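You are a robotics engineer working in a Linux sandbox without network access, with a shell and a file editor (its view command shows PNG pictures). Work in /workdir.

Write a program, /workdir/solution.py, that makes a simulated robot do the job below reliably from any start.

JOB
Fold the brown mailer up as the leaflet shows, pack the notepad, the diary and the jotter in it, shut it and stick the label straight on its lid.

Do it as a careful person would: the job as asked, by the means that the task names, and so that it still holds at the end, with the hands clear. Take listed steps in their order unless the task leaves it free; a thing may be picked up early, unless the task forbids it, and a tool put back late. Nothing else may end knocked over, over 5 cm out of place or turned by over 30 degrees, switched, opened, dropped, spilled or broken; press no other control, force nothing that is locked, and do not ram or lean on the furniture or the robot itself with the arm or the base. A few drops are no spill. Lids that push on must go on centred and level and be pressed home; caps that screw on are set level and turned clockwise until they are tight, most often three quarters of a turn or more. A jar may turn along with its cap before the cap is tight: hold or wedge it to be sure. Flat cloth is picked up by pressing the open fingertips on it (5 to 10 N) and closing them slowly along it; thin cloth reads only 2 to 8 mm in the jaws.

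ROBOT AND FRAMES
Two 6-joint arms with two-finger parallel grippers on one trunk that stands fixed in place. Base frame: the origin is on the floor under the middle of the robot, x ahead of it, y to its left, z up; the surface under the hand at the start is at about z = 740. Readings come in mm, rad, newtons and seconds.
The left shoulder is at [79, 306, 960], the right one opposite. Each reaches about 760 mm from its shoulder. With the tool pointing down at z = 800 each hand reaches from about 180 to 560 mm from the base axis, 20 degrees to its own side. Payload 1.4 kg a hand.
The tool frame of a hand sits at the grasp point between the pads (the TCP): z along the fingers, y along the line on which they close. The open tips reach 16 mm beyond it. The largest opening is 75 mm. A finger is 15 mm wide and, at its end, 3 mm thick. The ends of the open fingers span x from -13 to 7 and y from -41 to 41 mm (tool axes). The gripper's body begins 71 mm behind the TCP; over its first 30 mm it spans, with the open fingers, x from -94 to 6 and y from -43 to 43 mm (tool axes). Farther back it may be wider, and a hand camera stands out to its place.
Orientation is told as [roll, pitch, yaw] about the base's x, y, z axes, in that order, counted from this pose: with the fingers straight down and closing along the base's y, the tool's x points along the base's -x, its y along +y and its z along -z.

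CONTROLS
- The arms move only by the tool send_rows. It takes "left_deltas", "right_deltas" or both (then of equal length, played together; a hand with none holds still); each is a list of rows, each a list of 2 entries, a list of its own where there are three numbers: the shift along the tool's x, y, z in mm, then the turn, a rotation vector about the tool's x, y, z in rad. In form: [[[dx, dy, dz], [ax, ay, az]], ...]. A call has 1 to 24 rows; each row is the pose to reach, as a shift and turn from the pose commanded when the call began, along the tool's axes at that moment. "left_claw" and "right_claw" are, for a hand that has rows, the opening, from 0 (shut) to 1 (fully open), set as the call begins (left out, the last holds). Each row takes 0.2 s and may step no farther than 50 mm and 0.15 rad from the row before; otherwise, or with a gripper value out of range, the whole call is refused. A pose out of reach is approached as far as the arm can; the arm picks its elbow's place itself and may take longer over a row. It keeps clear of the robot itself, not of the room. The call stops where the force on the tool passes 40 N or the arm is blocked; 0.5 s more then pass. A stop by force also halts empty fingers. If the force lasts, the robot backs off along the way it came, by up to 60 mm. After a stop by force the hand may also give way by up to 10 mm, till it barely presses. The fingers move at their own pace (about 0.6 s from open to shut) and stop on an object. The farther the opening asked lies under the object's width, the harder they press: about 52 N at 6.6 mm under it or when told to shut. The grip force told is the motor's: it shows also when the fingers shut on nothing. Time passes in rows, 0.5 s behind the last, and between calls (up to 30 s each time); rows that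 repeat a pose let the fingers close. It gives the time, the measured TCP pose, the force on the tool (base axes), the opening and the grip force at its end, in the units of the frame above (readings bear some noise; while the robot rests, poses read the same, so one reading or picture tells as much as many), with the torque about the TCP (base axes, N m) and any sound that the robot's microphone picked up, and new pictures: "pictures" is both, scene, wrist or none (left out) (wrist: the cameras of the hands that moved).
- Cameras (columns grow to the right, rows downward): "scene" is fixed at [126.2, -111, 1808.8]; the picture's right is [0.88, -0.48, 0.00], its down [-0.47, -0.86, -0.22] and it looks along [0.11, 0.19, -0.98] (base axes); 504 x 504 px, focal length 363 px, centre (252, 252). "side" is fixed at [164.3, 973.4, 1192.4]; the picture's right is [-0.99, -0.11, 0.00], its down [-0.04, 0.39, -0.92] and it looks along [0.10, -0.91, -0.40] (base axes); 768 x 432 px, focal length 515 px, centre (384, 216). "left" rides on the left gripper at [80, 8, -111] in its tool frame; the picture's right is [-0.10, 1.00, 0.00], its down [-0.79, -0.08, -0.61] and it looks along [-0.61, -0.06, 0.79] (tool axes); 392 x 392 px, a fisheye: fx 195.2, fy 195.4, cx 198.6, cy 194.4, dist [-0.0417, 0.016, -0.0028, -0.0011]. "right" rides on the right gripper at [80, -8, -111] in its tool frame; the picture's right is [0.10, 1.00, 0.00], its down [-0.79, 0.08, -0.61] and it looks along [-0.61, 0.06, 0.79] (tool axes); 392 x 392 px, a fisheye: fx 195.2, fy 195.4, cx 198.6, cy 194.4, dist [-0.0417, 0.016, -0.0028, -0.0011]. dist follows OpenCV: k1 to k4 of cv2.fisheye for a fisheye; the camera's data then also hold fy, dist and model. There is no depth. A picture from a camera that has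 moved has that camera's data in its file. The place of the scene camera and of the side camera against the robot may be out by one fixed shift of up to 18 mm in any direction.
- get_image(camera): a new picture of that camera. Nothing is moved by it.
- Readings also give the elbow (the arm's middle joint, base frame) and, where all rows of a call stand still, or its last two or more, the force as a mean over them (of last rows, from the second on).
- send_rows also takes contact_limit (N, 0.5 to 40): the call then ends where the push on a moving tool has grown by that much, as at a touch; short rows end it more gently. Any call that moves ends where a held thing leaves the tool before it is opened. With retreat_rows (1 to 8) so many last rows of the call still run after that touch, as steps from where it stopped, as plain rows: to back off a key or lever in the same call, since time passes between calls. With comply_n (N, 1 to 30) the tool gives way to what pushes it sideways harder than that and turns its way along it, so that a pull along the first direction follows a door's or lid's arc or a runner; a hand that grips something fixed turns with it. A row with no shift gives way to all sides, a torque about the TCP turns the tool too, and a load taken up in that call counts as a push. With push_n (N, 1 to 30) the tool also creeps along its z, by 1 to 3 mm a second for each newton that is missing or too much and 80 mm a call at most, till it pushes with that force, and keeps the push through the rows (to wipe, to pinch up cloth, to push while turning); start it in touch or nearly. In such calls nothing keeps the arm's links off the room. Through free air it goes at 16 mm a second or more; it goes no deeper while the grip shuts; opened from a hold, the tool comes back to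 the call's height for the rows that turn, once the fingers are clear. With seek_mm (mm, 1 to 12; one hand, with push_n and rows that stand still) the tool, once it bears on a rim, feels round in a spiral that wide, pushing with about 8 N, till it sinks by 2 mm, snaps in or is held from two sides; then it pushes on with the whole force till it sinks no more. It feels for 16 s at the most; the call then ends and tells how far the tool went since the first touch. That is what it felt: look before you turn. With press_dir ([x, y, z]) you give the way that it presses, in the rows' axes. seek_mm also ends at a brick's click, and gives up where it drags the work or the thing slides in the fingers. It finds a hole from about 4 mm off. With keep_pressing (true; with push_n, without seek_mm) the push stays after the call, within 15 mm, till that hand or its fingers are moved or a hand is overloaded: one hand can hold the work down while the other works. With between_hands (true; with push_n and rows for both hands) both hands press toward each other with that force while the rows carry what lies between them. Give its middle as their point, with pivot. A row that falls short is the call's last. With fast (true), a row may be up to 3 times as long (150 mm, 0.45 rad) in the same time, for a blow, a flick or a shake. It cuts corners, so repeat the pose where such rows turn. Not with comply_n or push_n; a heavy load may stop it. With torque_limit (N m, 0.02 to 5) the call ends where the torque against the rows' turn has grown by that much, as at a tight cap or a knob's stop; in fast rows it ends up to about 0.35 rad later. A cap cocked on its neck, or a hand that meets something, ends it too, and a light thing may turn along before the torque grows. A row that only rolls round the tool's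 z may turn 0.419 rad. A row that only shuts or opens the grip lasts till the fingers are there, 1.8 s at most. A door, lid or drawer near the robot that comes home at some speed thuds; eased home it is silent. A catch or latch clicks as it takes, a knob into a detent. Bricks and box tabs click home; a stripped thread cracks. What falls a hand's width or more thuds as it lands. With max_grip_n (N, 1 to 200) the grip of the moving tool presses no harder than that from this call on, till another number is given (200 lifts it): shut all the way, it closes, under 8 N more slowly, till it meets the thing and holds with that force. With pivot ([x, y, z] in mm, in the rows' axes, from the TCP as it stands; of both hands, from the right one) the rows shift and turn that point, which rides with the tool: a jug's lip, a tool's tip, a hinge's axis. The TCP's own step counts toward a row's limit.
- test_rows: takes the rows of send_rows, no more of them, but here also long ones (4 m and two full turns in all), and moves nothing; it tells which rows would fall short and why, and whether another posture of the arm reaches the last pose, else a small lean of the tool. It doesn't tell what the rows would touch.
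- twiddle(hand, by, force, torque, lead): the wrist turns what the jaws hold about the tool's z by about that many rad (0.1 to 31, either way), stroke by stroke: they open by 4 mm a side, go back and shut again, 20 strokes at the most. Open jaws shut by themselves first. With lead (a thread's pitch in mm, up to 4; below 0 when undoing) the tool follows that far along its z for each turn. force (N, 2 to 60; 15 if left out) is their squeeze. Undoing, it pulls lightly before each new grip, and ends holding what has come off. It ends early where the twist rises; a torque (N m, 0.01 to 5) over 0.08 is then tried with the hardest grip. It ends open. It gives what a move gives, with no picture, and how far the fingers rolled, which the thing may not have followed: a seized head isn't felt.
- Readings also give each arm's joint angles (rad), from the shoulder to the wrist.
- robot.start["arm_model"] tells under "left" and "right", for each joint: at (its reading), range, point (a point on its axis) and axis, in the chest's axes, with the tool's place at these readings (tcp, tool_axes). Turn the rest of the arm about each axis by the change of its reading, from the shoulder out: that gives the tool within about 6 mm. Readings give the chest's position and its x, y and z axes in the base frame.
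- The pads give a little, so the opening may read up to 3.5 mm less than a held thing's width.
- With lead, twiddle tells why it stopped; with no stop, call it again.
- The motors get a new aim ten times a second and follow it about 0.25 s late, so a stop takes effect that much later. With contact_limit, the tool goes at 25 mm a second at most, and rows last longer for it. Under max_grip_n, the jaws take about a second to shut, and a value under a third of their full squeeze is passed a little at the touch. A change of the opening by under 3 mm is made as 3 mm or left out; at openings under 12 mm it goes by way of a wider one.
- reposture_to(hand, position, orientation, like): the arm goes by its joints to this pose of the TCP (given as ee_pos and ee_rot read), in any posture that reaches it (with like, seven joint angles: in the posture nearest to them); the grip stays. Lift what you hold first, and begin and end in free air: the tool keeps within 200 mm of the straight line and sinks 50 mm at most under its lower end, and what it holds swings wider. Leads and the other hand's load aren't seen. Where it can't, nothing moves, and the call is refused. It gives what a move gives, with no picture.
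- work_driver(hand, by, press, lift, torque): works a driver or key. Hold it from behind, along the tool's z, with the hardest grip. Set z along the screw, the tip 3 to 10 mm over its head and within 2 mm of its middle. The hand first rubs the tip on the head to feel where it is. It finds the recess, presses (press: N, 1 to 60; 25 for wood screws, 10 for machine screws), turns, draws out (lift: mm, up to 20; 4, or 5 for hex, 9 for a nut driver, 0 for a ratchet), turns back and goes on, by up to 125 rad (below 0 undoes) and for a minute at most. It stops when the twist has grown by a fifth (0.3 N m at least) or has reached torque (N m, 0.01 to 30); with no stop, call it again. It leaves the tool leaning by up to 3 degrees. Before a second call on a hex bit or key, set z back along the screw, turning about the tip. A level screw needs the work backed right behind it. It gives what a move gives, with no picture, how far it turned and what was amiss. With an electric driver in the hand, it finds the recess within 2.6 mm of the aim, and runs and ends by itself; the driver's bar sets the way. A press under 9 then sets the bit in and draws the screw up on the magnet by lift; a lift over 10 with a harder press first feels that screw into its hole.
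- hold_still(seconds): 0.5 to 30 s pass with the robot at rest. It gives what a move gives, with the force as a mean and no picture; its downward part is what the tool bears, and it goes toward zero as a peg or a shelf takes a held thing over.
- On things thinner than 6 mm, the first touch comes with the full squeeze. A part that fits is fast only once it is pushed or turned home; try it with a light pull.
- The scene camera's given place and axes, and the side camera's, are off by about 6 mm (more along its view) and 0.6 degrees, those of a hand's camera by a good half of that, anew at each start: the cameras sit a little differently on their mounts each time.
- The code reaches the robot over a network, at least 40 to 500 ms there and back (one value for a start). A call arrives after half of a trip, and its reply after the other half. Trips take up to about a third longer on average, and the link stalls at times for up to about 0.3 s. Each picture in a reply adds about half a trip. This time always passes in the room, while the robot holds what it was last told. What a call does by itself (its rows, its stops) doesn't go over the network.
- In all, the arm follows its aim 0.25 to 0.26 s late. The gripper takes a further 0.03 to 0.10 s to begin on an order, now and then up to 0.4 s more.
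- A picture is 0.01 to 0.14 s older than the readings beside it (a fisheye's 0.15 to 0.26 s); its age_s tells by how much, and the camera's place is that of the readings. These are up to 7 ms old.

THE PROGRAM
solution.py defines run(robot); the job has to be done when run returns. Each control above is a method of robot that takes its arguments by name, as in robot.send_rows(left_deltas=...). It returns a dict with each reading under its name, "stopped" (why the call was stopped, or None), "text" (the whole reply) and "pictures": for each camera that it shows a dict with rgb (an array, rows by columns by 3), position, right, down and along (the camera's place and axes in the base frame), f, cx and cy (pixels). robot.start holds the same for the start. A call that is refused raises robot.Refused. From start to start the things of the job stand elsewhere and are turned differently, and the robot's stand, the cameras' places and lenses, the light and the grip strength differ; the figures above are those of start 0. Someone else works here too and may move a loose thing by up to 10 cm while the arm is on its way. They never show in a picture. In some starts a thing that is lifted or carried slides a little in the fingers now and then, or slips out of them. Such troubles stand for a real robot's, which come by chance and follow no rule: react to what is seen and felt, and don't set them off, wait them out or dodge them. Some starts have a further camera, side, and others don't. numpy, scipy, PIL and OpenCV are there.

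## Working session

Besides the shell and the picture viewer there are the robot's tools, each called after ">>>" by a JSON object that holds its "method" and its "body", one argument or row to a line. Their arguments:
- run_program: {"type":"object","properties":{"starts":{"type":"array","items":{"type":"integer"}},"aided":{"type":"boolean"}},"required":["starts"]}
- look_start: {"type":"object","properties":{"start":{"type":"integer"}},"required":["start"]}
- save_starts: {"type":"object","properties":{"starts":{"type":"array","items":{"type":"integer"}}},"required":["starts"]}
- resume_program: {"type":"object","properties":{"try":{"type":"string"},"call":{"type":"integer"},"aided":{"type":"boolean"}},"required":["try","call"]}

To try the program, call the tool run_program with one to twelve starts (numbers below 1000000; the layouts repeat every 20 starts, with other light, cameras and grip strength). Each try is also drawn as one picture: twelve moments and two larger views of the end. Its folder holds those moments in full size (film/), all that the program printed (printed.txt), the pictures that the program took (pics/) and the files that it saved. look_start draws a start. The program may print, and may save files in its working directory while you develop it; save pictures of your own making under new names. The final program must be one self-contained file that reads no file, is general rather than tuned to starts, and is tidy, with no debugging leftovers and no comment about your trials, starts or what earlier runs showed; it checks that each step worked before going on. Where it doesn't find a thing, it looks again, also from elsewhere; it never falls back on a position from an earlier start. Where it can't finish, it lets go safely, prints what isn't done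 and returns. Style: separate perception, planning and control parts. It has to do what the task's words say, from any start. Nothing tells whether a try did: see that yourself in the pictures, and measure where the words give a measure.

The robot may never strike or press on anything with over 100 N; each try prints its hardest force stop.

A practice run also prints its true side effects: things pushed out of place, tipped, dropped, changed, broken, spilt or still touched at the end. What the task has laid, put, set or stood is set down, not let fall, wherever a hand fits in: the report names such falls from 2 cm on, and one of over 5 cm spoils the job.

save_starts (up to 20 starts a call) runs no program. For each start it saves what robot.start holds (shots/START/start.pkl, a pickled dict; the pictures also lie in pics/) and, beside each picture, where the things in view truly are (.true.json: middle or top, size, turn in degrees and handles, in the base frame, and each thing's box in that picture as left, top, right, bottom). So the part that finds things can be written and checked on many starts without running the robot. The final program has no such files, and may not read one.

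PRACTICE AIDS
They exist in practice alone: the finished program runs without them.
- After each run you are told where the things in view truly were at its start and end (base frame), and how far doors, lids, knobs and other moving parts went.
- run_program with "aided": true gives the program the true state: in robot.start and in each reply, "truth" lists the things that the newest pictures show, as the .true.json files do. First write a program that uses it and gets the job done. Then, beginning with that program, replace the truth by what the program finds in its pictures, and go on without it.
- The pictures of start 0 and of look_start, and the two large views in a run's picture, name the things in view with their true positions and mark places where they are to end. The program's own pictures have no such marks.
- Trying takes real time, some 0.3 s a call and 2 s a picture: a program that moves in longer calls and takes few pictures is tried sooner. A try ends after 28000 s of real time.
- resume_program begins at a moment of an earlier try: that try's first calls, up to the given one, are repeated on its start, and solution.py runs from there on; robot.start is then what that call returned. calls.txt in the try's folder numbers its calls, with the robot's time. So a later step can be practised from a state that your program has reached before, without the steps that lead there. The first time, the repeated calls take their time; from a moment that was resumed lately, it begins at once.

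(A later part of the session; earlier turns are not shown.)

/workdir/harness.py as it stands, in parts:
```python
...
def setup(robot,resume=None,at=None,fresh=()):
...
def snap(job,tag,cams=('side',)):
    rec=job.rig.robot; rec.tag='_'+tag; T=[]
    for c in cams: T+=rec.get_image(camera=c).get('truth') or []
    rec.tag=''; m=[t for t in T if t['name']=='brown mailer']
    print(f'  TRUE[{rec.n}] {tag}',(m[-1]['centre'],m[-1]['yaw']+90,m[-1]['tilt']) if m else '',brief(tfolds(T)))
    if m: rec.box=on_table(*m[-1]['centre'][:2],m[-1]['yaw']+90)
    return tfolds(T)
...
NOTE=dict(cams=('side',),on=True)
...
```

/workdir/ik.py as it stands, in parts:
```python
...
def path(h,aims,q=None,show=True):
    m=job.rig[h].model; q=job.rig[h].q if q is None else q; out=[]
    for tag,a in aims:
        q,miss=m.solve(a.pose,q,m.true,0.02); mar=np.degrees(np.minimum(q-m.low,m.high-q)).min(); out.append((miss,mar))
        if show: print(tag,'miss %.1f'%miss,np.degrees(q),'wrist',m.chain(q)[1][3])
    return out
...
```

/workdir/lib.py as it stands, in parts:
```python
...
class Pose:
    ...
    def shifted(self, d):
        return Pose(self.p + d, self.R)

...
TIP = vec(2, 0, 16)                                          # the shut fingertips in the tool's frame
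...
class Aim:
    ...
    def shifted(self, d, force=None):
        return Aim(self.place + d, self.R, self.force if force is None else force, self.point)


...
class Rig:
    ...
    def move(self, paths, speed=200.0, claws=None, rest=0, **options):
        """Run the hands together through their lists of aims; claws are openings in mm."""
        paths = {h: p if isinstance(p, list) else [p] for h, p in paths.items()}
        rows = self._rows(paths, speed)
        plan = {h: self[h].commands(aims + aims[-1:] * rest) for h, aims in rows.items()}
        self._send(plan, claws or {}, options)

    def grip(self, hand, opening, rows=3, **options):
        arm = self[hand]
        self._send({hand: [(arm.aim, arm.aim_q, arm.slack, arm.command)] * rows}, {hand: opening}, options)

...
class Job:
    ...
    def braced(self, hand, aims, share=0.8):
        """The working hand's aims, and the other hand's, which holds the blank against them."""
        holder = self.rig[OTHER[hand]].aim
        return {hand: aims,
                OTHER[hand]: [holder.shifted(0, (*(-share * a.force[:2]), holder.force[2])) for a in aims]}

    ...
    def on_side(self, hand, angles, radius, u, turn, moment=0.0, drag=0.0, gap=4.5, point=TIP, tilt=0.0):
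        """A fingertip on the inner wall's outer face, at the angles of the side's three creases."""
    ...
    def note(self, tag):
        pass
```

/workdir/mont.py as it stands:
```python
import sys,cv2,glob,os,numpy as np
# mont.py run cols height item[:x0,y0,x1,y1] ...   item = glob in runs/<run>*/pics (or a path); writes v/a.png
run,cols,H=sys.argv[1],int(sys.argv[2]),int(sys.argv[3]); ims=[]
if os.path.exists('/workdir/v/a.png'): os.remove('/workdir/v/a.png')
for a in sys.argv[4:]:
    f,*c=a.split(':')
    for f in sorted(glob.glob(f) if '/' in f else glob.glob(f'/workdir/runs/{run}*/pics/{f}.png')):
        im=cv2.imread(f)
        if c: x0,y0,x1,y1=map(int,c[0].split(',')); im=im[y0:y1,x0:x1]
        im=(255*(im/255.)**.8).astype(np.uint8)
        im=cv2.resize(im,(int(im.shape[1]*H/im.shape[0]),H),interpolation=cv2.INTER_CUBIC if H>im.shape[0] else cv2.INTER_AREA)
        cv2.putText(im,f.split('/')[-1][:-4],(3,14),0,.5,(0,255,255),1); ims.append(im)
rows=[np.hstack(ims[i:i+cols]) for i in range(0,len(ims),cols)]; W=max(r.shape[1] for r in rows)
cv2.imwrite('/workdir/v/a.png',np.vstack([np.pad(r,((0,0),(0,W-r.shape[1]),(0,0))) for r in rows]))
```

View /workdir/v/a.png

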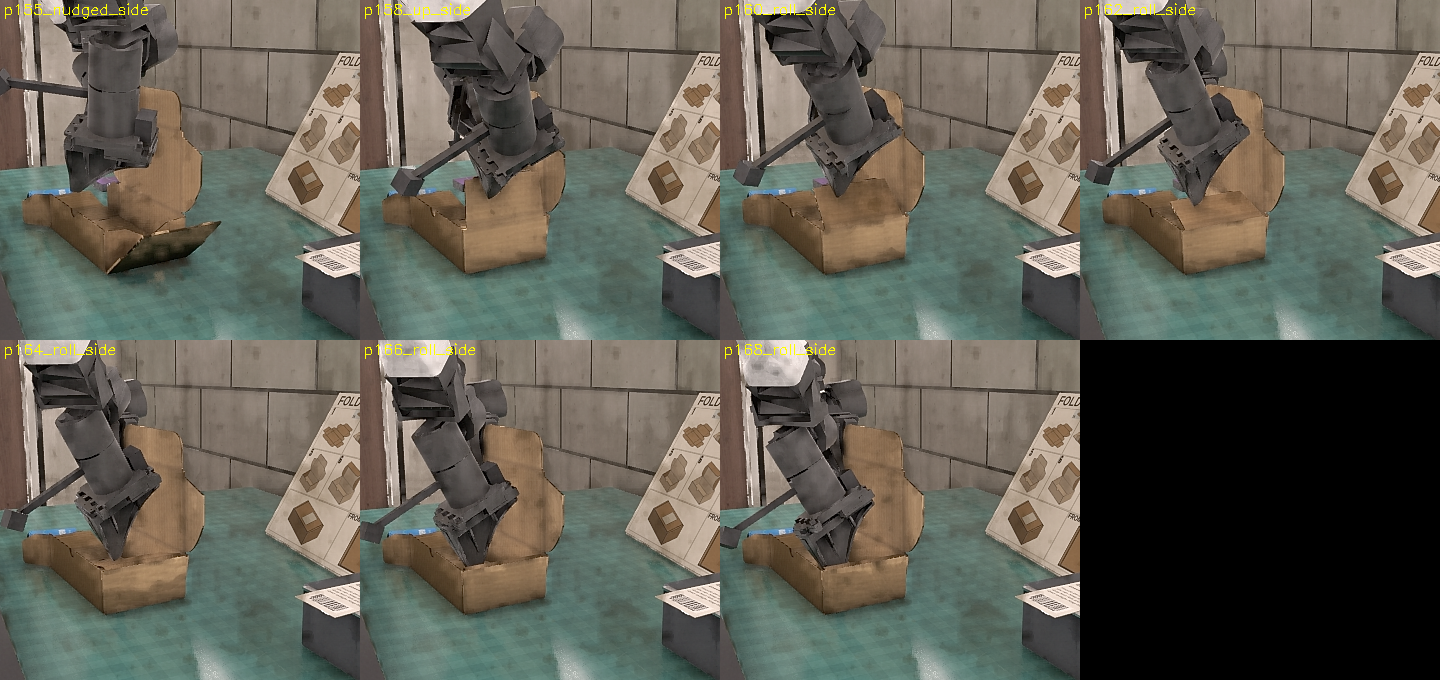

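```bash
cd /workdir
cat > solution.py <<'E'
import sys
sys.path.insert(0,'/workdir')
from harness import *
@guard
def run(robot):
    job,rec=setup(robot,('073',166)); rig=job.rig
    A=job.aim; here=job.here; L,R='left','right'
    NOTE['on']=True; NOTE['cams']=('side','scene')
    H=rig[L].aim
    for F,v in ((5,92),(8,96),(11,98),(14,98),(18,98)):
        rig.move({R:A(R,(-15,v,28),(0,30,-12),(0,F,-2)),L:H.shifted(0,job.box.R@(-4,0.8*F,-20))},speed=50,rest=1); job.note(f'push{F}')
        if 'click' in rig.heard: break
    rig.move({R:A(R,(-15,80,35),(0,30,-12)),L:H.shifted(0,job.box.R@(-4,0,-20))},speed=50,rest=1); job.note('off')
    snap(job,'end',('right',))
E
ls runs/073*/ck
```

```text
151.pkl
152.pkl
153.pkl
155.pkl
156.pkl
158.pkl
160.pkl
162.pkl
164.pkl
166.pkl
```

>>> {"method": "resume_program", "body": {
  "try": "runs/073_start15",
  "call": 166,
  "aided": true
}}

```text
start 15: the program ran to its end; ended at 282 s after 19 calls; force stops 0; side effects: order box lid is still touched; order box left dust is still touched; order box right inner is still touched; picture: runs/074_start15/film.png
truly, at the start (base frame, mm): brown mailer middle [322.0, -11.0, 741.0], turned -82.0 degrees; notepad middle [342.0, 322.0, 748.0], turned -13.0 degrees; brown mailer inside top [326.0, -10.0, 743.0], turned -82.0 degrees; diary middle [472.0, 390.0, 748.0], turned 6.0 degrees; jotter middle [472.0, 270.0, 748.0], turned -127.0 degrees; label middle [506.0, -268.0, 815.0], turned -88.0 degrees; brown mailer front wall middle [235.0, -23.0, 741.0], turned to 0.0 degrees (shut 90.0, open 0.0); brown mailer left inner wall middle [295.0, 189.0, 741.0], turned to 0.0 degrees (shut 90.0, open 0.0); brown mailer right front ear middle [254.0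, -153.0, 741.0], turned to -0.0 degrees (shut 90.0, open 0.0); brown mailer right outer wall middle [341.0, -147.0, 741.0], turned to 0.0 degrees (shut 90.0, open 0.0); brown mailer left wall top middle [299.0, 157.0, 741.0], turned to 0.0 degrees (shut 90.0, open 0.0); brown mailer left back ear middle [390.0, 131.0, 741.0], turned to 0.0 degrees (shut 90.0, open 0.0); brown mailer left front ear middle [219.0, 107.0, 741.0], turned to -0.0 degrees (shut 90.0, open 0.0); brown mailer back wall middle [410.0, 1.0, 741.0], turned to -0.0 degrees (shut 90.0, open 0.0); brown mailer left outer wall middle [304.0, 125.0, 741.0], turned to 0.0 degrees (shut 90.0, open 0.0); brown mailer right wall top middle [345.0, -179.0, 741.0], turned to 0.0 degrees (shut 90.0, open 0.0)
truly, at the end (base frame, mm): brown mailer middle [363.0, 80.0, 742.0], turned -83.0 degrees; notepad middle [326.0, 339.0, 748.0], turned -10.0 degrees; brown mailer inside top [367.0, 80.0, 743.0], turned -83.0 degrees; diary middle [472.0, 390.0, 748.0], turned 6.0 degrees; jotter middle [480.0, 284.0, 748.0], turned -135.0 degrees; label middle [506.0, -268.0, 815.0], turned -88.0 degrees; brown mailer left lid wing middle [413.0, 205.0, 858.0], turned to 3.0 degrees (shut 90.0, open 0.0); brown mailer right inner wall middle [374.0, -7.0, 783.0], turned to 84.7 degrees (shut 90.0, open 0.0); brown mailer right front ear middle [343.0, -29.0, 770.0], turned to 89.2 degrees (shut 90.0, open 0.0); brown mailer right wall top middle [376.0, -29.0, 802.0], turned to 56.4 degrees (shut 90.0, open 0.0); brown mailer right outer wall middle [376.0, -30.0, 771.0], turned to 86.2 degrees (shut 90.0, open 0.0); brown mailer right back ear middle [412.0, -20.0, 772.0], turned to 88.9 degrees (shut 90.0, open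 0.0); brown mailer front wall middle [304.0, 73.0, 770.0], turned to 88.8 degrees (shut 90.0, open 0.0); brown mailer lid middle [428.0, 88.0, 857.0], turned to 6.1 degrees (shut 90.0, open 0.0); brown mailer left back ear middle [409.0, 218.0, 769.0], turned to -1.6 degrees (shut 90.0, open 0.0); brown mailer back wall middle [425.0, 87.0, 770.0], turned to 83.7 degrees (shut 90.0, open 0.0)
truly, parts that move: brown mailer front wall turns from 90 (shut) to 0 (open) degrees: 0 at the start, 0 to 92.3 on the way, 88.8 at the end; brown mailer left inner wall turns from 90 (shut) to 0 (open) degrees: 0 at the start, 0 to 0 on the way, 0 at the end; brown mailer right front ear turns from 90 (shut) to 0 (open) degrees: -0 at the start, -0 to 90.4 on the way, 89.2 at the end; brown mailer right outer wall turns from 90 (shut) to 0 (open) degrees: 0 at the start, 0 to 90.5 on the way, 86.2 at the end; brown mailer left wall top turns from 90 (shut) to 0 (open) degrees: 0 at the start, 0 to 0 on the way, 0 at the end; brown mailer left back ear turns from 90 (shut) to 0 (open) degrees: 0 at the start, -2.3 to 0 on the way, -1.6 at the end; brown mailer left front ear turns from 90 (shut) to 0 (open) degrees: -0 at the start, -0 to -0 on the way, -0 at the end; brown mailer back wall turns from 90 (shut) to 0 (open) degrees: -0 at the start, -0 to 90 on the way, 83.7 at the end
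```

```bash
cd /workdir && cat runs/074*/log.txt
```

```text
resumed at 166 off 0.3
 [167] push5 l [ 69.2  82.  105.8] e[ 2.3  6.3 -3.7] r1 F[ 2.4 -1.2 21.2] w2 | r [-21.  -96.   24.2] e[-6.  -4.  -3.8] r2 F[-2.1  0.5  1.9] w0
  TRUE[169] push5 [362.2  81.1   0.6] ypr [6.2 0.1 0.1] front=89 Lbe=-2 Lw=4 lid=8 Rbe=89 Rfe=90 Ri=96 Ro=89 Rt=75 | ~back=83 Lfe=-36 Li=5 Lo=3 Lt=6
 [170] push8 l [ 69.1  82.5 105.7] e[ 2.1  6.9 -3.8] r2 F[ 1.7 -4.5 21.1] w2 | r [-17.7 -99.5  23.9] e[-2.7 -3.5 -4.1] r1 F[ 2.  10.3 -0.3] w0
  TRUE[172] push8 [364.   80.2   0.4] ypr [ 6.9 -0.1 -0. ] front=89 Lbe=-2 Lw=3 lid=8 Rbe=89 Rfe=90 Ri=97 Ro=89 Rt=74 | ~back=83 Lfe=-36 Li=5 Lo=3 Lt=6
 [173] push11 l [ 69.5  83.1 105.5] e[ 2.5  7.5 -4. ] r2 F[ 1.5 -8.5 20.5] w2 | r [ -15.1 -105.4   24. ] e[-0.1 -7.4 -4. ] r1 F[ 2.6 11.7 -0.4] w0
  TRUE[175] push11 [365.   79.7   0.5] ypr [ 7.6 -0.1  0. ] front=89 Lbe=-2 Lw=2 lid=7 Rbe=90 Rfe=90 Ri=107 Ro=90 Rt=70 | ~back=83 Lfe=-36 Li=5 Lo=3 Lt=6
 [176] push14 l [ 69.6  83.4 105.3] e[ 2.7  7.8 -4.2] r2 F[ 3.8 -9.5 20.9] w2 | r [ -13.8 -106.8   24.3] e[ 1.2 -8.8 -3.7] r1 F[ 2.1 12.6  0.1] w0
  TRUE[178] push14 [365.2  79.4   0.5] ypr [ 8.  -0.1 -0.1] front=89 Lbe=-2 Lw=2 lid=7 Rbe=90 Rfe=90 Ri=107 Ro=90 Rt=70 | ~back=83 Lfe=-36 Li=5 Lo=3 Lt=6
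 [179] push18 l [ 69.5  83.9 105. ] e[ 2.6  8.3 -4.5] r3 F[  1.1 -12.2  20.2] w2 | r [ -12.1 -109.8   24.2] e[  2.9 -11.8  -3.8] r1 F[ 3.9 17.5 -0.1] w0
  TRUE[181] push18 [366.   79.    0.6] ypr [ 8.6 -0.   0. ] front=89 Lbe=-2 Lw=2 lid=7 Rbe=90 Rfe=90 Ri=108 Ro=90 Rt=70 | ~back=83 Lfe=-36 Li=5 Lo=3 Lt=6
 [182] off l [ 66.9  79.7 106.2] e[-0.1  4.  -3.3] r2 F[ 3.2  0.9 21. ] w2 | r [-16.4 -77.   34.7] e[-1.4  3.  -0.3] r0 F[-2.4 -2.5  1.4] w0
  TRUE[184] off [363.1  79.8   0.7] ypr [ 7. -0. -0.] back=84 front=89 Lbe=-2 Lw=3 lid=6 Rbe=89 Rfe=89 Ri=85 Ro=86 Rt=56 | ~Lfe=-36 Li=5 Lo=3 Lt=6
  TRUE[185] end ([363.0, 80.0, 742.0], 7.0, 0) back=84 front=89 Lbe=-2 Lw=3 lid=6 Rbe=89 Rfe=89 Ri=85 Ro=86 Rt=56
```

```bash
cd /workdir && cat > solution.py <<'E'
import sys
sys.path.insert(0,'/workdir')
from harness import *
@guard
def run(robot):
    job,rec=setup(robot,('073',155)); rig=job.rig
    A=job.aim; here=job.here; L,R='left','right'
    NOTE['on']=True; NOTE['cams']=('side','scene')
    H=rig[L].aim; base=job.box.R@(-5,0,-23)
    def br(aims): return {R:aims,L:[H.shifted(0,base-0.6*a.force*(1,1,0)) for a in aims]}
    on=lambda ang,r,turn,M=0,drag=0,gap=4.5: job.on_side(R,ang,r,-12,turn,M,drag,gap)
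    rig.move(br([A(R,(-25,200,150),(0,10,40)),A(R,(-15,235,85),(0,10,45)),on((39,0,0),34,(0,10,45),gap=20)]))
    rig.move(br([on((39,0,0),34,(0,10,45)),on((65,0,0),30,(0,20,42),180),on((88,3,3),22,(0,28,35),300)]),speed=80,rest=1); job.note('up')
    for ang,r,turn,M,d in (((90,25,12),22,(0,30,25),220,.3),((90,50,14),22,(0,30,15),240,.3),((90,75,16),20,(0,30,5),250,.4),((90,90,20),18,(0,30,0),260,.4),((90,90,50),20,(0,30,-10),260,.5)):
        rig.move(br([on(ang,r,turn,M,d)]),speed=50,rest=1); job.note('roll')
    for F,v in ((6,96),(10,98),(14,98)):
        rig.move(br([A(R,(-12,v,28),(0,30,-12),(0,F,-.5*F))]),speed=50,rest=1); job.note(f'push{F}')
        if 'click' in rig.heard: break
    rig.move(br([A(R,(-15,80,35),(0,30,-12))]),speed=50,rest=1); job.note('off')
E
```

```text
(no output)
```

>>> {"method": "resume_program", "body": {
  "try": "runs/073_start15",
  "call": 155,
  "aided": true
}}

```text
start 15: the program ran to its end; ended at 281 s after 31 calls; force stops 0; side effects: order box lid is still touched; order box left dust is still touched; order box right inner is still touched; picture: runs/075_start15/film.png
truly, at the start (base frame, mm): brown mailer middle [322.0, -11.0, 741.0], turned -82.0 degrees; notepad middle [342.0, 322.0, 748.0], turned -13.0 degrees; brown mailer inside top [326.0, -10.0, 743.0], turned -82.0 degrees; diary middle [472.0, 390.0, 748.0], turned 6.0 degrees; jotter middle [472.0, 270.0, 748.0], turned -127.0 degrees; label middle [506.0, -268.0, 815.0], turned -88.0 degrees; brown mailer front wall middle [235.0, -23.0, 741.0], turned to 0.0 degrees (shut 90.0, open 0.0); brown mailer left inner wall middle [295.0, 189.0, 741.0], turned to 0.0 degrees (shut 90.0, open 0.0); brown mailer right front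 ear middle [254.0, -153.0, 741.0], turned to -0.0 degrees (shut 90.0, open 0.0); brown mailer right outer wall middle [341.0, -147.0, 741.0], turned to 0.0 degrees (shut 90.0, open 0.0); brown mailer left wall top middle [299.0, 157.0, 741.0], turned to 0.0 degrees (shut 90.0, open 0.0); brown mailer left back ear middle [390.0, 131.0, 741.0], turned to 0.0 degrees (shut 90.0, open 0.0); brown mailer left front ear middle [219.0, 107.0, 741.0], turned to -0.0 degrees (shut 90.0, open 0.0); brown mailer back wall middle [410.0, 1.0, 741.0], turned to -0.0 degrees (shut 90.0, open 0.0); brown mailer left outer wall middle [304.0, 125.0, 741.0], turned to 0.0 degrees (shut 90.0, open 0.0); brown mailer right wall top middle [345.0, -179.0, 741.0], turned to 0.0 degrees (shut 90.0, open 0.0)
truly, at the end (base frame, mm): brown mailer middle [364.0, 80.0, 742.0], turned -83.0 degrees; notepad middle [326.0, 339.0, 748.0], turned -10.0 degrees; brown mailer inside top [368.0, 80.0, 743.0], turned -83.0 degrees; diary middle [472.0, 390.0, 748.0], turned 6.0 degrees; jotter middle [480.0, 284.0, 748.0], turned -135.0 degrees; label middle [506.0, -268.0, 815.0], turned -88.0 degrees; brown mailer left lid wing middle [408.0, 205.0, 858.0], turned to 2.7 degrees (shut 90.0, open 0.0); brown mailer right inner wall middle [374.0, -3.0, 781.0], turned to 48.6 degrees (shut 90.0, open 0.0); brown mailer right front ear middle [343.0, -29.0, 770.0], turned to 89.3 degrees (shut 90.0, open 0.0); brown mailer right wall top middle [377.0, -27.0, 800.0], turned to 86.1 degrees (shut 90.0, open 0.0); brown mailer right outer wall middle [377.0, -29.0, 771.0], turned to 87.1 degrees (shut 90.0, open 0.0); brown mailer right back ear middle [409.0, -20.0, 769.0], turned to 89.3 degrees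 (shut 90.0, open 0.0); brown mailer front wall middle [304.0, 73.0, 770.0], turned to 88.9 degrees (shut 90.0, open 0.0); brown mailer lid middle [423.0, 87.0, 857.0], turned to -0.8 degrees (shut 90.0, open 0.0); brown mailer left back ear middle [407.0, 217.0, 769.0], turned to -2.1 degrees (shut 90.0, open 0.0); brown mailer back wall middle [422.0, 87.0, 771.0], turned to 90.0 degrees (shut 90.0, open 0.0)
truly, parts that move: brown mailer front wall turns from 90 (shut) to 0 (open) degrees: 0 at the start, 0 to 92.3 on the way, 88.9 at the end; brown mailer left inner wall turns from 90 (shut) to 0 (open) degrees: 0 at the start, 0 to 0 on the way, 0 at the end; brown mailer right front ear turns from 90 (shut) to 0 (open) degrees: -0 at the start, -0 to 90.1 on the way, 89.3 at the end; brown mailer right outer wall turns from 90 (shut) to 0 (open) degrees: 0 at the start, 0 to 90.4 on the way, 87.1 at the end; brown mailer left wall top turns from 90 (shut) to 0 (open) degrees: 0 at the start, 0 to 0 on the way, 0 at the end; brown mailer left back ear turns from 90 (shut) to 0 (open) degrees: 0 at the start, -2.3 to 0 on the way, -2.1 at the end; brown mailer left front ear turns from 90 (shut) to 0 (open) degrees: -0 at the start, -0 to -0 on the way, -0 at the end; brown mailer back wall turns from 90 (shut) to 0 (open) degrees: -0 at the start, -0 to 90 on the way, 90 at the end
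```

```bash
cd /workdir && cat runs/075*/log.txt
```

```text
resumed at 155 off 0.1
 [157] up l [ 61.   80.1 104.9] e[-6.   4.4 -4.6] r3 F[ 2.9  2.7 24.9] w2 | r [ -13.9 -103.7   93.3] e[-1.9  9.4  4.6] r2 F[ 3.7 -0.1 -0.1] w0
  TRUE[159] up [362.8  81.2   0.6] ypr [6.4 0.1 0. ] Lbe=-2 Lw=3 Rbe=90 Rfe=90 Ri=4 Ro=90 Rt=6 | ~back=90 front=89 Lfe=-36 Li=5 Lo=2 Lt=6
 [160] roll l [ 60.4  79.6 104.5] e[-6.6  4.  -5. ] r3 F[ 1.   3.4 23.7] w2 | r [-17.6 -78.5  89.9] e[-5.6 17.1  3.8] r4 F[-2.9 -4.5  0.9] w0
  TRUE[162] roll [362.1  81.3   0.5] ypr [ 6.1  0.  -0. ] front=89 Lbe=-2 Lw=4 Rbe=90 Rfe=90 Ri=12 Ro=90 Rt=34 | ~back=90 Lfe=-36 Li=5 Lo=2 Lt=6
 [163] roll l [ 60.3  79.5 103.5] e[-6.6  3.9 -6. ] r3 F[ 1.4  3.2 24.3] w2 | r [-17.7 -69.3  75.3] e[-5.7 15.8 -2.5] r3 F[-1.3 -4.1  3.2] w0
  TRUE[165] roll [362.2  81.2   0.4] ypr [ 6.1 -0.  -0. ] front=89 Lbe=-2 Lw=4 Rbe=90 Rfe=90 Ri=12 Ro=90 Rt=59 | ~back=90 Lfe=-36 Li=5 Lo=3 Lt=6
 [166] roll l [ 60.6  80.  104.5] e[-6.3  4.3 -5. ] r3 F[ 2.8  2.  24.6] w2 | r [-18.8 -67.4  54.6] e[ -6.8  14.  -10.9] r3 F[-0.4 -1.5  2.4] w0
  TRUE[168] roll [362.2  81.2   0.4] ypr [ 6.1 -0.  -0. ] front=89 Lbe=-2 Lw=4 Rbe=90 Rfe=90 Ri=11 Ro=90 Rt=91 | ~back=90 Lfe=-36 Li=5 Lo=3 Lt=6
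 [169] roll l [ 60.8  80.2 104.7] e[-6.2  4.5 -4.8] r3 F[ 3.1  1.  25. ] w2 | r [-20.3 -75.   42.1] e[ -8.3   7.9 -15.6] r3 F[0.5 0.6 3.8] w0
  TRUE[171] roll [362.1  81.1   0.4] ypr [ 6.1 -0.1 -0. ] front=89 Lbe=-2 Lw=4 Rbe=89 Rfe=89 Ri=26 Ro=88 Rt=98 | ~back=90 Lfe=-36 Li=5 Lo=2 Lt=6
 [172] roll l [ 60.7  80.8 103.7] e[-6.3  5.2 -5.8] r3 F[ 2.7 -1.6 24.3] w2 | r [-23.1 -91.1  27.2] e[-11.1  -6.1 -20. ] r3 F[-1.1  0.2  1.8] w0
  TRUE[174] roll [362.2  81.1   0.4] ypr [ 6.1 -0.1 -0.1] front=89 Lbe=-2 Lw=4 Rbe=90 Rfe=90 Ri=62 Ro=89 Rt=98 | ~back=90 Lfe=-36 Li=5 Lo=2 Lt=6
 [175] push6 l [ 61.   81.6 103.1] e[-6.   5.9 -6.4] r3 F[ 1.1 -2.3 23.8] w2 | r [-17.9 -91.7  23.9] e[-5.9  4.3 -4.1] r2 F[-0.5  5.9  5.1] w0
  TRUE[177] push6 [362.7  80.9   0.4] ypr [ 6.4 -0.1 -0. ] front=89 Lbe=-2 Lw=3 Rbe=90 Rfe=90 Ri=62 Ro=89 Rt=98 | ~back=90 Lfe=-36 Li=5 Lo=2 Lt=6
 [178] push10 l [ 61.9  82.5 104.5] e[-5.1  6.9 -5. ] r3 F[ 2.2 -2.4 23.5] w2 | r [-16.9 -93.4  23.9] e[-4.9  4.6 -4.1] r2 F[-0.6 11.3  5.7] w0
  TRUE[180] push10 [363.   80.4   0.4] ypr [ 6.7 -0.1 -0.1] front=89 Lbe=-2 Lw=3 Rbe=90 Rfe=90 Ri=62 Ro=89 Rt=98 | ~back=90 Lfe=-36 Li=5 Lo=3 Lt=6
 [181] push14 l [ 62.   82.9 103.7] e[-5.   7.3 -5.8] r3 F[ 3.2 -7.  23.7] w2 | r [-16.4 -97.1  22.8] e[-4.4  0.9 -5.2] r2 F[ 0.4 14.   6.6] w0
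  TRUE[183] push14 [363.7  80.    0.4] ypr [ 7.  -0.  -0.1] front=89 Lbe=-2 Lw=2 Rbe=90 Rfe=90 Ri=62 Ro=89 Rt=98 | ~back=90 Lfe=-36 Li=5 Lo=3 Lt=6
 [184] off l [ 60.5  79.8 103.9] e[-6.4  4.1 -5.6] r3 F[ 2.4 -0.9 24. ] w2 | r [-15.1 -72.4  34.4] e[-0.1  7.6 -0.6] r2 F[-2. -3.  1.] w0
  TRUE[186] off [363.6  79.9   0.6] ypr [ 7.  0. -0.] back=90 front=89 Lbe=-2 Lw=3 lid=-1 Rbe=89 Rfe=89 Ri=49 Ro=87 Rt=86 | ~Lfe=-36 Li=5 Lo=2 Lt=6
```

```bash
cd /workdir
cat > solution.py <<'E'
import sys
sys.path.insert(0,'/workdir')
from harness import *
@guard
def run(robot):
    job,rec=setup(robot,('075',183)); rig=job.rig
    A=job.aim; here=job.here; L,R='left','right'
    NOTE['on']=True; NOTE['cams']=('side','scene')
    H=rig[L].aim; base=job.box.R@(-5,0,-23)
    def br(aims): return {R:aims,L:[H.shifted(0,base-0.6*a.force*(1,1,0)) for a in aims]}
    for F,v,z,Fz in ((4,90,26,0),(10,95,26,4),(14,98,26,6),(16,99,26,0),(16,99,24,-8),(18,99,22,-14),(18,99,18,-18)):
        rig.move(br([A(R,(-12,v,z),(0,30,-12),(0,F,Fz))]),speed=50,rest=1); job.note(f'push{F}_{Fz}')
        if 'click' in rig.heard: break
    rig.move(br([A(R,(-15,80,35),(0,30,-12))]),speed=50,rest=1); job.note('off')
E
```

```text
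(no output)
```

>>> {"method": "resume_program", "body": {
  "try": "runs/075_start15",
  "call": 183,
  "aided": true
}}

```text
start 15: the program ran to its end; ended at 289 s after 16 calls; force stops 0; side effects: order box lid is still touched; order box left dust is still touched; order box right inner is still touched; picture: runs/076_start15/film.png
truly, at the start (base frame, mm): brown mailer middle [322.0, -11.0, 741.0], turned -82.0 degrees; notepad middle [342.0, 322.0, 748.0], turned -13.0 degrees; brown mailer inside top [326.0, -10.0, 743.0], turned -82.0 degrees; diary middle [472.0, 390.0, 748.0], turned 6.0 degrees; jotter middle [472.0, 270.0, 748.0], turned -127.0 degrees; label middle [506.0, -268.0, 815.0], turned -88.0 degrees; brown mailer front wall middle [235.0, -23.0, 741.0], turned to 0.0 degrees (shut 90.0, open 0.0); brown mailer left inner wall middle [295.0, 189.0, 741.0], turned to 0.0 degrees (shut 90.0, open 0.0); brown mailer right front ear middle [254.0, -153.0, 741.0], turned to -0.0 degrees (shut 90.0, open 0.0); brown mailer right outer wall middle [341.0, -147.0, 741.0], turned to 0.0 degrees (shut 90.0, open 0.0); brown mailer left wall top middle [299.0, 157.0, 741.0], turned to 0.0 degrees (shut 90.0, open 0.0); brown mailer left back ear middle [390.0, 131.0, 741.0], turned to 0.0 degrees (shut 90.0, open 0.0); brown mailer left front ear middle [219.0, 107.0, 741.0], turned to -0.0 degrees (shut 90.0, open 0.0); brown mailer back wall middle [410.0, 1.0, 741.0], turned to -0.0 degrees (shut 90.0, open 0.0); brown mailer left outer wall middle [304.0, 125.0, 741.0], turned to 0.0 degrees (shut 90.0, open 0.0); brown mailer right wall top middle [345.0, -179.0, 741.0], turned to 0.0 degrees (shut 90.0, open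 0.0)
truly, at the end (base frame, mm): brown mailer middle [365.0, 75.0, 744.0], turned -83.0 degrees; notepad middle [325.0, 340.0, 748.0], turned -10.0 degrees; brown mailer inside top [369.0, 76.0, 746.0], turned -83.0 degrees; diary middle [472.0, 390.0, 748.0], turned 6.0 degrees; jotter middle [480.0, 284.0, 748.0], turned -135.0 degrees; label middle [506.0, -268.0, 815.0], turned -88.0 degrees; brown mailer right inner wall middle [375.0, -12.0, 779.0], turned to 57.2 degrees (shut 90.0, open 0.0); brown mailer left lid wing middle [409.0, 202.0, 860.0], turned to 3.0 degrees (shut 90.0, open 0.0); brown mailer right outer wall middle [377.0, -33.0, 776.0], turned to 88.6 degrees (shut 90.0, open 0.0); brown mailer right wall top middle [376.0, -29.0, 804.0], turned to 93.8 degrees (shut 90.0, open 0.0); brown mailer front wall middle [305.0, 68.0, 772.0], turned to 88.8 degrees (shut 90.0, open 0.0); brown mailer lid middle [425.0, 85.0, 861.0], turned to -0.6 degrees (shut 90.0, open 0.0); brown mailer left back ear middle [408.0, 213.0, 771.0], turned to -2.0 degrees (shut 90.0, open 0.0); brown mailer back wall middle [423.0, 83.0, 775.0], turned to 88.3 degrees (shut 90.0, open 0.0); brown mailer right lid wing middle [439.0, -33.0, 864.0], turned to 0.2 degrees (shut 90.0, open 0.0); brown mailer tuck flap middle [427.0, 86.0, 944.0], turned to 0.0 degrees (shut 90.0, open 0.0)
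truly, parts that move: brown mailer front wall turns from 90 (shut) to 0 (open) degrees: 0 at the start, 0 to 92.3 on the way, 88.8 at the end; brown mailer left inner wall turns from 90 (shut) to 0 (open) degrees: 0 at the start, 0 to 0 on the way, 0 at the end; brown mailer right front ear turns from 90 (shut) to 0 (open) degrees: -0 at the start, -0 to 90.1 on the way, 89.4 at the end; brown mailer right outer wall turns from 90 (shut) to 0 (open) degrees: 0 at the start, 0 to 90.4 on the way, 88.6 at the end; brown mailer left wall top turns from 90 (shut) to 0 (open) degrees: 0 at the start, 0 to 0 on the way, 0 at the end; brown mailer left back ear turns from 90 (shut) to 0 (open) degrees: 0 at the start, -2.3 to 0 on the way, -2 at the end; brown mailer left front ear turns from 90 (shut) to 0 (open) degrees: -0 at the start, -0 to -0 on the way, -0 at the end; brown mailer back wall turns from 90 (shut) to 0 (open) degrees: -0 at the start, -0 to 90 on the way, 88.3 at the end
```

```bash
cd /workdir && cat runs/076*/log.txt
```

```text
resumed at 183 off 0.1
 [184] push4_0 l [ 61.1  80.3 104.4] e[-5.8  4.7 -5.1] r3 F[ 2.  -0.9 23.6] w2 | r [-14.2 -91.3  26. ] e[-2.2 -1.3 -0. ] r1 F[-2.4 -0.9  2.3] w0
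  TRUE[186] push4_0 [363.8  79.9   0.5] ypr [ 7.1 -0.1 -0. ] back=90 front=89 Lbe=-2 Lw=2 lid=-1 Rbe=90 Rfe=90 Ri=63 Ro=89 Rt=98 | ~Lfe=-36 Li=5 Lo=3 Lt=6
 [187] push10_4 l [ 61.7  82.3 103. ] e[-5.2  6.7 -6.5] r3 F[ 1.8 -5.3 23.8] w2 | r [ -9.3 -97.5  32.7] e[ 2.7 -2.5  6.7] r1 F[-0.9 10.2  1.3] w0
  TRUE[189] push10_4 [365.2  79.3   0.5] ypr [ 7.7  0.  -0. ] front=89 Lbe=-2 Lw=2 lid=-1 Rbe=90 Rfe=90 Ri=63 Ro=89 Rt=98 | ~back=90 Lfe=-36 Li=5 Lo=3 Lt=6
 [190] push14_6 l [ 62.2  82.6 103.2] e[-4.8  6.9 -6.3] r4 F[ 1.4 -8.9 22.5] w2 | r [  -6.3 -101.6   37.6] e[ 5.7 -3.6 11.6] r1 F[ 1.9 13.5  0.4] w0
  TRUE[192] push14_6 [366.1  78.8   0.5] ypr [ 8.5  0.  -0. ] front=89 Lbe=-2 Lw=1 lid=-1 Rbe=90 Rfe=90 Ri=63 Ro=89 Rt=98 | ~back=90 Lfe=-36 Li=5 Lo=3 Lt=6
 [193] push16_0 l [ 63.2  82.7 104.8] e[-3.7  7.  -4.7] r4 F[ 3.4 -7.5 23.6] w2 | r [  -5.7 -103.1   37.3] e[ 6.3 -4.1 11.3] r1 F[-0.2 14.1  4.7] w0
  TRUE[195] push16_0 [366.6  78.3   0.4] ypr [ 8.7 -0.1 -0.1] front=89 Lbe=-2 Lw=1 lid=-1 Rbe=90 Rfe=90 Ri=63 Ro=89 Rt=98 | ~back=90 Lfe=-36 Li=5 Lo=3 Lt=6
   [196] stopped in row 4 (right hand): the arm was blocked; the commanded pose is now the measured one
EXC Blocked stopped in row 4 (right hand): the arm was blocked; the commanded pose is now the measured one [('run', 12), ('move', 648), ('_send', 717)]
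 [196] at exc l [ 66.7  75.4 115. ] e[0. 0. 0.] r0 F[ 2.3 -1.5  2.3] w2 | r [ -1.5 -87.2  30.7] e[0. 0. 0.] r0 F[0.3 2.2 1.2] w0
  TRUE[199] exc ([365.0, 75.0, 745.0], 7.0, 1) back=88 front=89 Lbe=-2 Lw=3 Rbe=89 Rfe=89 Ri=57 Ro=89 Rt=94
```

```bash
cd /workdir && cat > solution.py <<'E'
import sys
sys.path.insert(0,'/workdir')
from harness import *
@guard
def run(robot):
    job,rec=setup(robot,('073',155)); rig=job.rig
    A=job.aim; here=job.here; L,R='left','right'
    NOTE['on']=True; NOTE['cams']=('side','scene')
    H=rig[L].aim; base=job.box.R@(-5,0,-23); P=TIP-(0,30,0)
    def br(aims): return {R:aims,L:[H.shifted(0,base-0.6*a.force*(1,1,0)) for a in aims]}
    on=lambda ang,r,turn,M=0,drag=0,gap=4.5: job.on_side(R,ang,r,-12,turn,M,drag,gap,P)
    rig.move(br([A(R,(-25,200,150),(0,10,40),point=P),A(R,(-15,225,85),(0,10,45),point=P),on((39,0,0),34,(0,10,45),gap=20)]),claws={R:60})
    rig.move(br([on((39,0,0),34,(0,10,45)),on((65,0,0),30,(0,20,42),180),on((88,3,3),22,(0,28,35),300)]),speed=80,rest=1); job.note('up')
    rig.move(br([on(ang,r,turn,M,d,g) for ang,r,turn,M,d,g in (((90,25,12),22,(0,30,25),220,.3,4),((90,50,14),22,(0,30,15),240,.3,3),((90,75,16),20,(0,30,5),250,.4,2),((90,90,20),18,(0,30,0),260,.4,1.5))]),speed=50,rest=1); job.note('roll')
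    rig.move(br([A(R,(-8,73,z),(0,30,0),(0,2,-3),P) for z in (32,17)]),speed=50,rest=1); job.note('down')
    rig.move({R:A(R,(-8,105,15),(0,30,0))},claws={R:0},rest=5,max_grip_n=200); job.note('squeezed')
    rig.grip(R,30); job.note('open')
    snap(job,'end',('right',))
E
```

```text
(no output)
```

>>> {"method": "resume_program", "body": {
  "try": "runs/073_start15",
  "call": 155,
  "aided": true
}}

```text
start 15: the program ran to its end; ended at 274 s after 17 calls; force stops 0; side effects: order box lid is still touched; order box left dust is still touched; order box right inner is still touched; picture: runs/077_start15/film.png
truly, at the start (base frame, mm): brown mailer middle [322.0, -11.0, 741.0], turned -82.0 degrees; notepad middle [342.0, 322.0, 748.0], turned -13.0 degrees; brown mailer inside top [326.0, -10.0, 743.0], turned -82.0 degrees; diary middle [472.0, 390.0, 748.0], turned 6.0 degrees; jotter middle [472.0, 270.0, 748.0], turned -127.0 degrees; label middle [506.0, -268.0, 815.0], turned -88.0 degrees; brown mailer front wall middle [235.0, -23.0, 741.0], turned to 0.0 degrees (shut 90.0, open 0.0); brown mailer left inner wall middle [295.0, 189.0, 741.0], turned to 0.0 degrees (shut 90.0, open 0.0); brown mailer right front ear middle [254.0, -153.0, 741.0], turned to -0.0 degrees (shut 90.0, open 0.0); brown mailer right outer wall middle [341.0, -147.0, 741.0], turned to 0.0 degrees (shut 90.0, open 0.0); brown mailer left wall top middle [299.0, 157.0, 741.0], turned to 0.0 degrees (shut 90.0, open 0.0); brown mailer left back ear middle [390.0, 131.0, 741.0], turned to 0.0 degrees (shut 90.0, open 0.0); brown mailer left front ear middle [219.0, 107.0, 741.0], turned to -0.0 degrees (shut 90.0, open 0.0); brown mailer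 back wall middle [410.0, 1.0, 741.0], turned to -0.0 degrees (shut 90.0, open 0.0); brown mailer left outer wall middle [304.0, 125.0, 741.0], turned to 0.0 degrees (shut 90.0, open 0.0); brown mailer right wall top middle [345.0, -179.0, 741.0], turned to 0.0 degrees (shut 90.0, open 0.0)
truly, at the end (base frame, mm): brown mailer middle [362.0, 81.0, 742.0], turned -84.0 degrees; notepad middle [326.0, 339.0, 748.0], turned -10.0 degrees; brown mailer inside top [366.0, 81.0, 743.0], turned -84.0 degrees; diary middle [472.0, 390.0, 748.0], turned 6.0 degrees; jotter middle [480.0, 284.0, 748.0], turned -135.0 degrees; label middle [506.0, -268.0, 815.0], turned -88.0 degrees; brown mailer right front ear middle [341.0, -27.0, 770.0], turned to 89.4 degrees (shut 90.0, open 0.0); brown mailer right outer wall middle [375.0, -27.0, 771.0], turned to 88.8 degrees (shut 90.0, open 0.0); brown mailer right inner wall middle [373.0, -14.0, 774.0], turned to 94.3 degrees (shut 90.0, open 0.0); brown mailer left lid wing middle [408.0, 205.0, 858.0], turned to 3.2 degrees (shut 90.0, open 0.0); brown mailer right wall top middle [374.0, -25.0, 801.0], turned to 71.8 degrees (shut 90.0, open 0.0); brown mailer right back ear middle [407.0, -20.0, 769.0], turned to 89.5 degrees (shut 90.0, open 0.0); brown mailer lid middle [422.0, 88.0, 857.0], turned to -0.9 degrees (shut 90.0, open 0.0); brown mailer left back ear middle [408.0, 218.0, 769.0], turned to -2.2 degrees (shut 90.0, open 0.0); brown mailer front wall middle [303.0, 74.0, 770.0], turned to 88.8 degrees (shut 90.0, open 0.0); brown mailer right lid wing middle [435.0, -30.0, 858.0], turned to 0.2 degrees (shut 90.0, open 0.0)
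truly, parts that move: brown mailer front wall turns from 90 (shut) to 0 (open) degrees: 0 at the start, 0 to 92.3 on the way, 88.8 at the end; brown mailer left inner wall turns from 90 (shut) to 0 (open) degrees: 0 at the start, 0 to 0 on the way, 0 at the end; brown mailer right front ear turns from 90 (shut) to 0 (open) degrees: -0 at the start, -0 to 90 on the way, 89.4 at the end; brown mailer right outer wall turns from 90 (shut) to 0 (open) degrees: 0 at the start, 0 to 90.4 on the way, 88.8 at the end; brown mailer left wall top turns from 90 (shut) to 0 (open) degrees: 0 at the start, 0 to 0 on the way, 0 at the end; brown mailer left back ear turns from 90 (shut) to 0 (open) degrees: 0 at the start, -2.3 to 0 on the way, -2.2 at the end; brown mailer left front ear turns from 90 (shut) to 0 (open) degrees: -0 at the start, -0 to -0 on the way, -0 at the end; brown mailer back wall turns from 90 (shut) to 0 (open) degrees: -0 at the start, -0 to 90 on the way, 90 at the end
```

```bash
cd /workdir && cat runs/077*/log.txt
```

```text
resumed at 155 off 0.1
 [157] up l [ 61.   80.1 104.2] e[-6.   4.5 -5.3] r3 F[ 2.9  2.4 24.8] w2 | r [ -14.6 -104.3   94.2] e[-2.6  8.8  5.5] r2 F[ 3.9 -1.  -1.2] w60
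  TRUE[159] up [362.9  81.2   0.6] ypr [6.3 0.1 0. ] Lbe=-2 Lw=3 lid=-1 Rbe=90 Rfe=90 Ri=4 Ro=90 Rt=6 | ~back=90 front=89 Lfe=-36 Li=5 Lo=2 Lt=6
 [160] roll l [ 60.9  80.2 104.3] e[-6.   4.6 -5.2] r3 F[ 1.3  1.  24.5] w2 | r [-19.  -82.5  38.7] e[ -7.    1.3 -16.2] r2 F[1.3 0.9 2.8] w60
  TRUE[162] roll [362.2  81.2   0.3] ypr [ 6.1 -0.  -0. ] front=89 Lbe=-2 Lw=4 lid=-1 Rbe=90 Rfe=90 Ri=36 Ro=89 Rt=99 | ~back=90 Lfe=-36 Li=5 Lo=3 Lt=6
 [163] down l [ 60.3  80.4 103. ] e[-6.7  4.8 -6.5] r3 F[ 1.  -0.4 24. ] w2 | r [-13.9 -79.3   9.5] e[-5.9 -6.3 -7.5] r2 F[-0.1  0.8  3. ] w60
  TRUE[165] down [362.2  81.1   0.4] ypr [ 6.1 -0.1 -0.1] front=89 Lbe=-2 Lw=4 lid=-1 Rbe=90 Rfe=90 Ri=57 Ro=89 Rt=98 | ~back=90 Lfe=-36 Li=5 Lo=3 Lt=6
 [166] squeezed l [ 60.4  80.4 103.1] e[-6.6  4.8 -6.4] r3 F[ 0.8 -0.3 24.4] w2 | r [ -12.4 -106.3   11.4] e[-4.4 -1.3 -3.6] r1 F[-0.4  1.3  2.6] w8
  TRUE[168] squeezed [362.7  81.    0.5] ypr [ 6.3 -0.1 -0. ] front=89 Lbe=-2 Lw=3 lid=-1 Rbe=90 Rfe=90 Ri=112 Ro=90 Rt=69 | ~back=90 Lfe=-36 Li=5 Lo=3 Lt=6
 [169] open l [ 60.3  80.4 103.1] e[-6.6  4.8 -6.4] r3 F[ 1.1 -0.6 24.5] w2 | r [ -10.5 -104.9   11.9] e[-2.5  0.1 -3.1] r1 F[-0.1  1.1  1.8] w30
  TRUE[171] open [362.5  81.1   0.5] ypr [ 6.3  0.  -0. ] front=89 Lbe=-2 Lw=3 lid=-1 Rbe=90 Rfe=89 Ri=94 Ro=89 Rt=72 | ~back=90 Lfe=-36 Li=5 Lo=3 Lt=6
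  TRUE[172] end ([362.0, 81.0, 742.0], 6.0, 0) front=89 Lbe=-2 Lw=3 lid=-1 Rbe=90 Rfe=89 Ri=94 Ro=89 Rt=72
```

```bash
cd /workdir && cat tl.py | head -60; ls runs/008*/pics | head -80 | tr '\n' ' '; python3 mont.py 077 2 700 'p*end_right' 'p*squeezed_side:280,180,520,400'
```

```text
import json,glob,pickle,numpy as np,cv2
def truth(s):
    T={}
    for f in glob.glob(f'/workdir/shots/{s}/pics/*.true.json'):
        for t in json.load(open(f))['things']: T[t['name']]=t
    return T
def start(s): return pickle.load(open(f'/workdir/shots/{s}/start.pkl','rb'))
def proj(c,P):
    P=np.asarray(P,float)-np.array(c['position'])
    x,y,z=P@np.array(c['right']),P@np.array(c['down']),P@np.array(c['along'])
    if c.get('model')=='fisheye':
        r=np.hypot(x,y)+1e-9; th=np.arctan2(r,z); k=c['dist']; t2=th*th
        d=th*(1+t2*(k[0]+t2*(k[1]+t2*(k[2]+t2*k[3]))))
        return np.stack([c['cx']+c['f']*d*x/r,c['cy']+c['fy']*d*y/r],-1)
    return np.stack([c['cx']+c['f']*x/z,c['cy']+c['f']*y/z],-1)
def rect(c,ctr,a,ur,vr,z,k=2):
    u=np.arange(ur[1],ur[0],-1/k); v=np.arange(vr[1],vr[0],-1/k)
    V,U=np.meshgrid(v,u)
    P=np.stack([ctr[0]+U*np.cos(a)-V*np.sin(a),ctr[1]+U*np.sin(a)+V*np.cos(a),0*U+z],-1)
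    p=proj(c,P).astype(np.float32)
    return cv2.remap(c['rgb'],p[...,0]-.5,p[...,1]-.5,cv2.INTER_CUBIC)
def save(n,im): cv2.imwrite('/workdir/v/'+n+'.png',im[...,::-1])
def mpose(T):
    import lib
    m=T['brown mailer']; a=m['yaw']+90
    P=lib.panel_poses({}); 
    H={'left inner wall':(0,222.4),'right inner wall':(0,-222.4),'left front ear':(-82.7,152),'right front ear':(-82.7,-152),'left back ear':(82.7,152),'right back ear':(82.7,-152)}
    A=[(0,0)]; B=[m['centre'][:2]]
    for n,h in H.items():
        if 'brown mailer '+n in T: A.append(h); B.append(T['brown mailer '+n]['handles'][0][:2])
    A=np.array(A,float);B=np.array(B,float)
    if len(A)>2:
        a0=A-A.mean(0); b0=B-B.mean(0); a=np.degrees(np.arctan2((a0[:,0]*b0[:,1]-a0[:,1]*b0[:,0]).sum(),(a0*b0).sum()))
    c=B.mean(0)-lib.rz(a)[:2,:2]@A.mean(0)
    return lib.on_table(*c,a)
def overlay(pic,cam,pose,folds,k=2,all=False):
    import lib
    im=cv2.resize(pic.rgb,None,fx=k,fy=k,interpolation=cv2.INTER_CUBIC)
    px=pic.project(lib.SHAPE.edges(pose,folds)[0][:,1],cam) if all else lib.silhouette(pic,cam,pose,folds)[2]
    for p in px:
        if np.abs(p).max()<3000: cv2.circle(im,tuple(np.round((p+.5)*k-.5).astype(int).tolist()),1,(255,0,255),-1)
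    return im
runs/008_start4/pics: 000_left.json 000_left.png 000_right.json 000_right.png 000_scene.json 000_scene.png 000_side.json 000_side.png 005_left.json 005_left.png 008_left.json 008_left.png 012_left.json 012_left.png 015_left.json 015_left.png 019_left.json 019_left.png 022_left.json 022_left.png 026_left.json 026_left.png 029_left.json 029_left.png 032_left.json 032_left.png 036_left.json 036_left.png 039_left.json 039_left.png 043_left.json 043_left.png 046_left.json 046_left.png 050_left.json 050_left.png 053_left.json 053_left.png 057_left.json 057_left.png 060_left.json 060_left.png 064_left.json 064_left.png 067_left.json 067_left.png 071_left.json 071_left.png 074_left.json 074_left.png 078_left.json 078_left.png 081_left.json 081_left.png 085_left.json 085_left.png 088_left.json 088_left.png 091_left.json 091_left.png 095_left.json 095_left.png 098_left.json 098_left.png 101_left.json 101_left.png 105_left.json 105_left.png 110_right.json 110_right.png 113_right.json 113_right.png 117_right.json 117_right.png 120_right.json 120_right.png 123_right.json 123_right.png 127_right.json 
```

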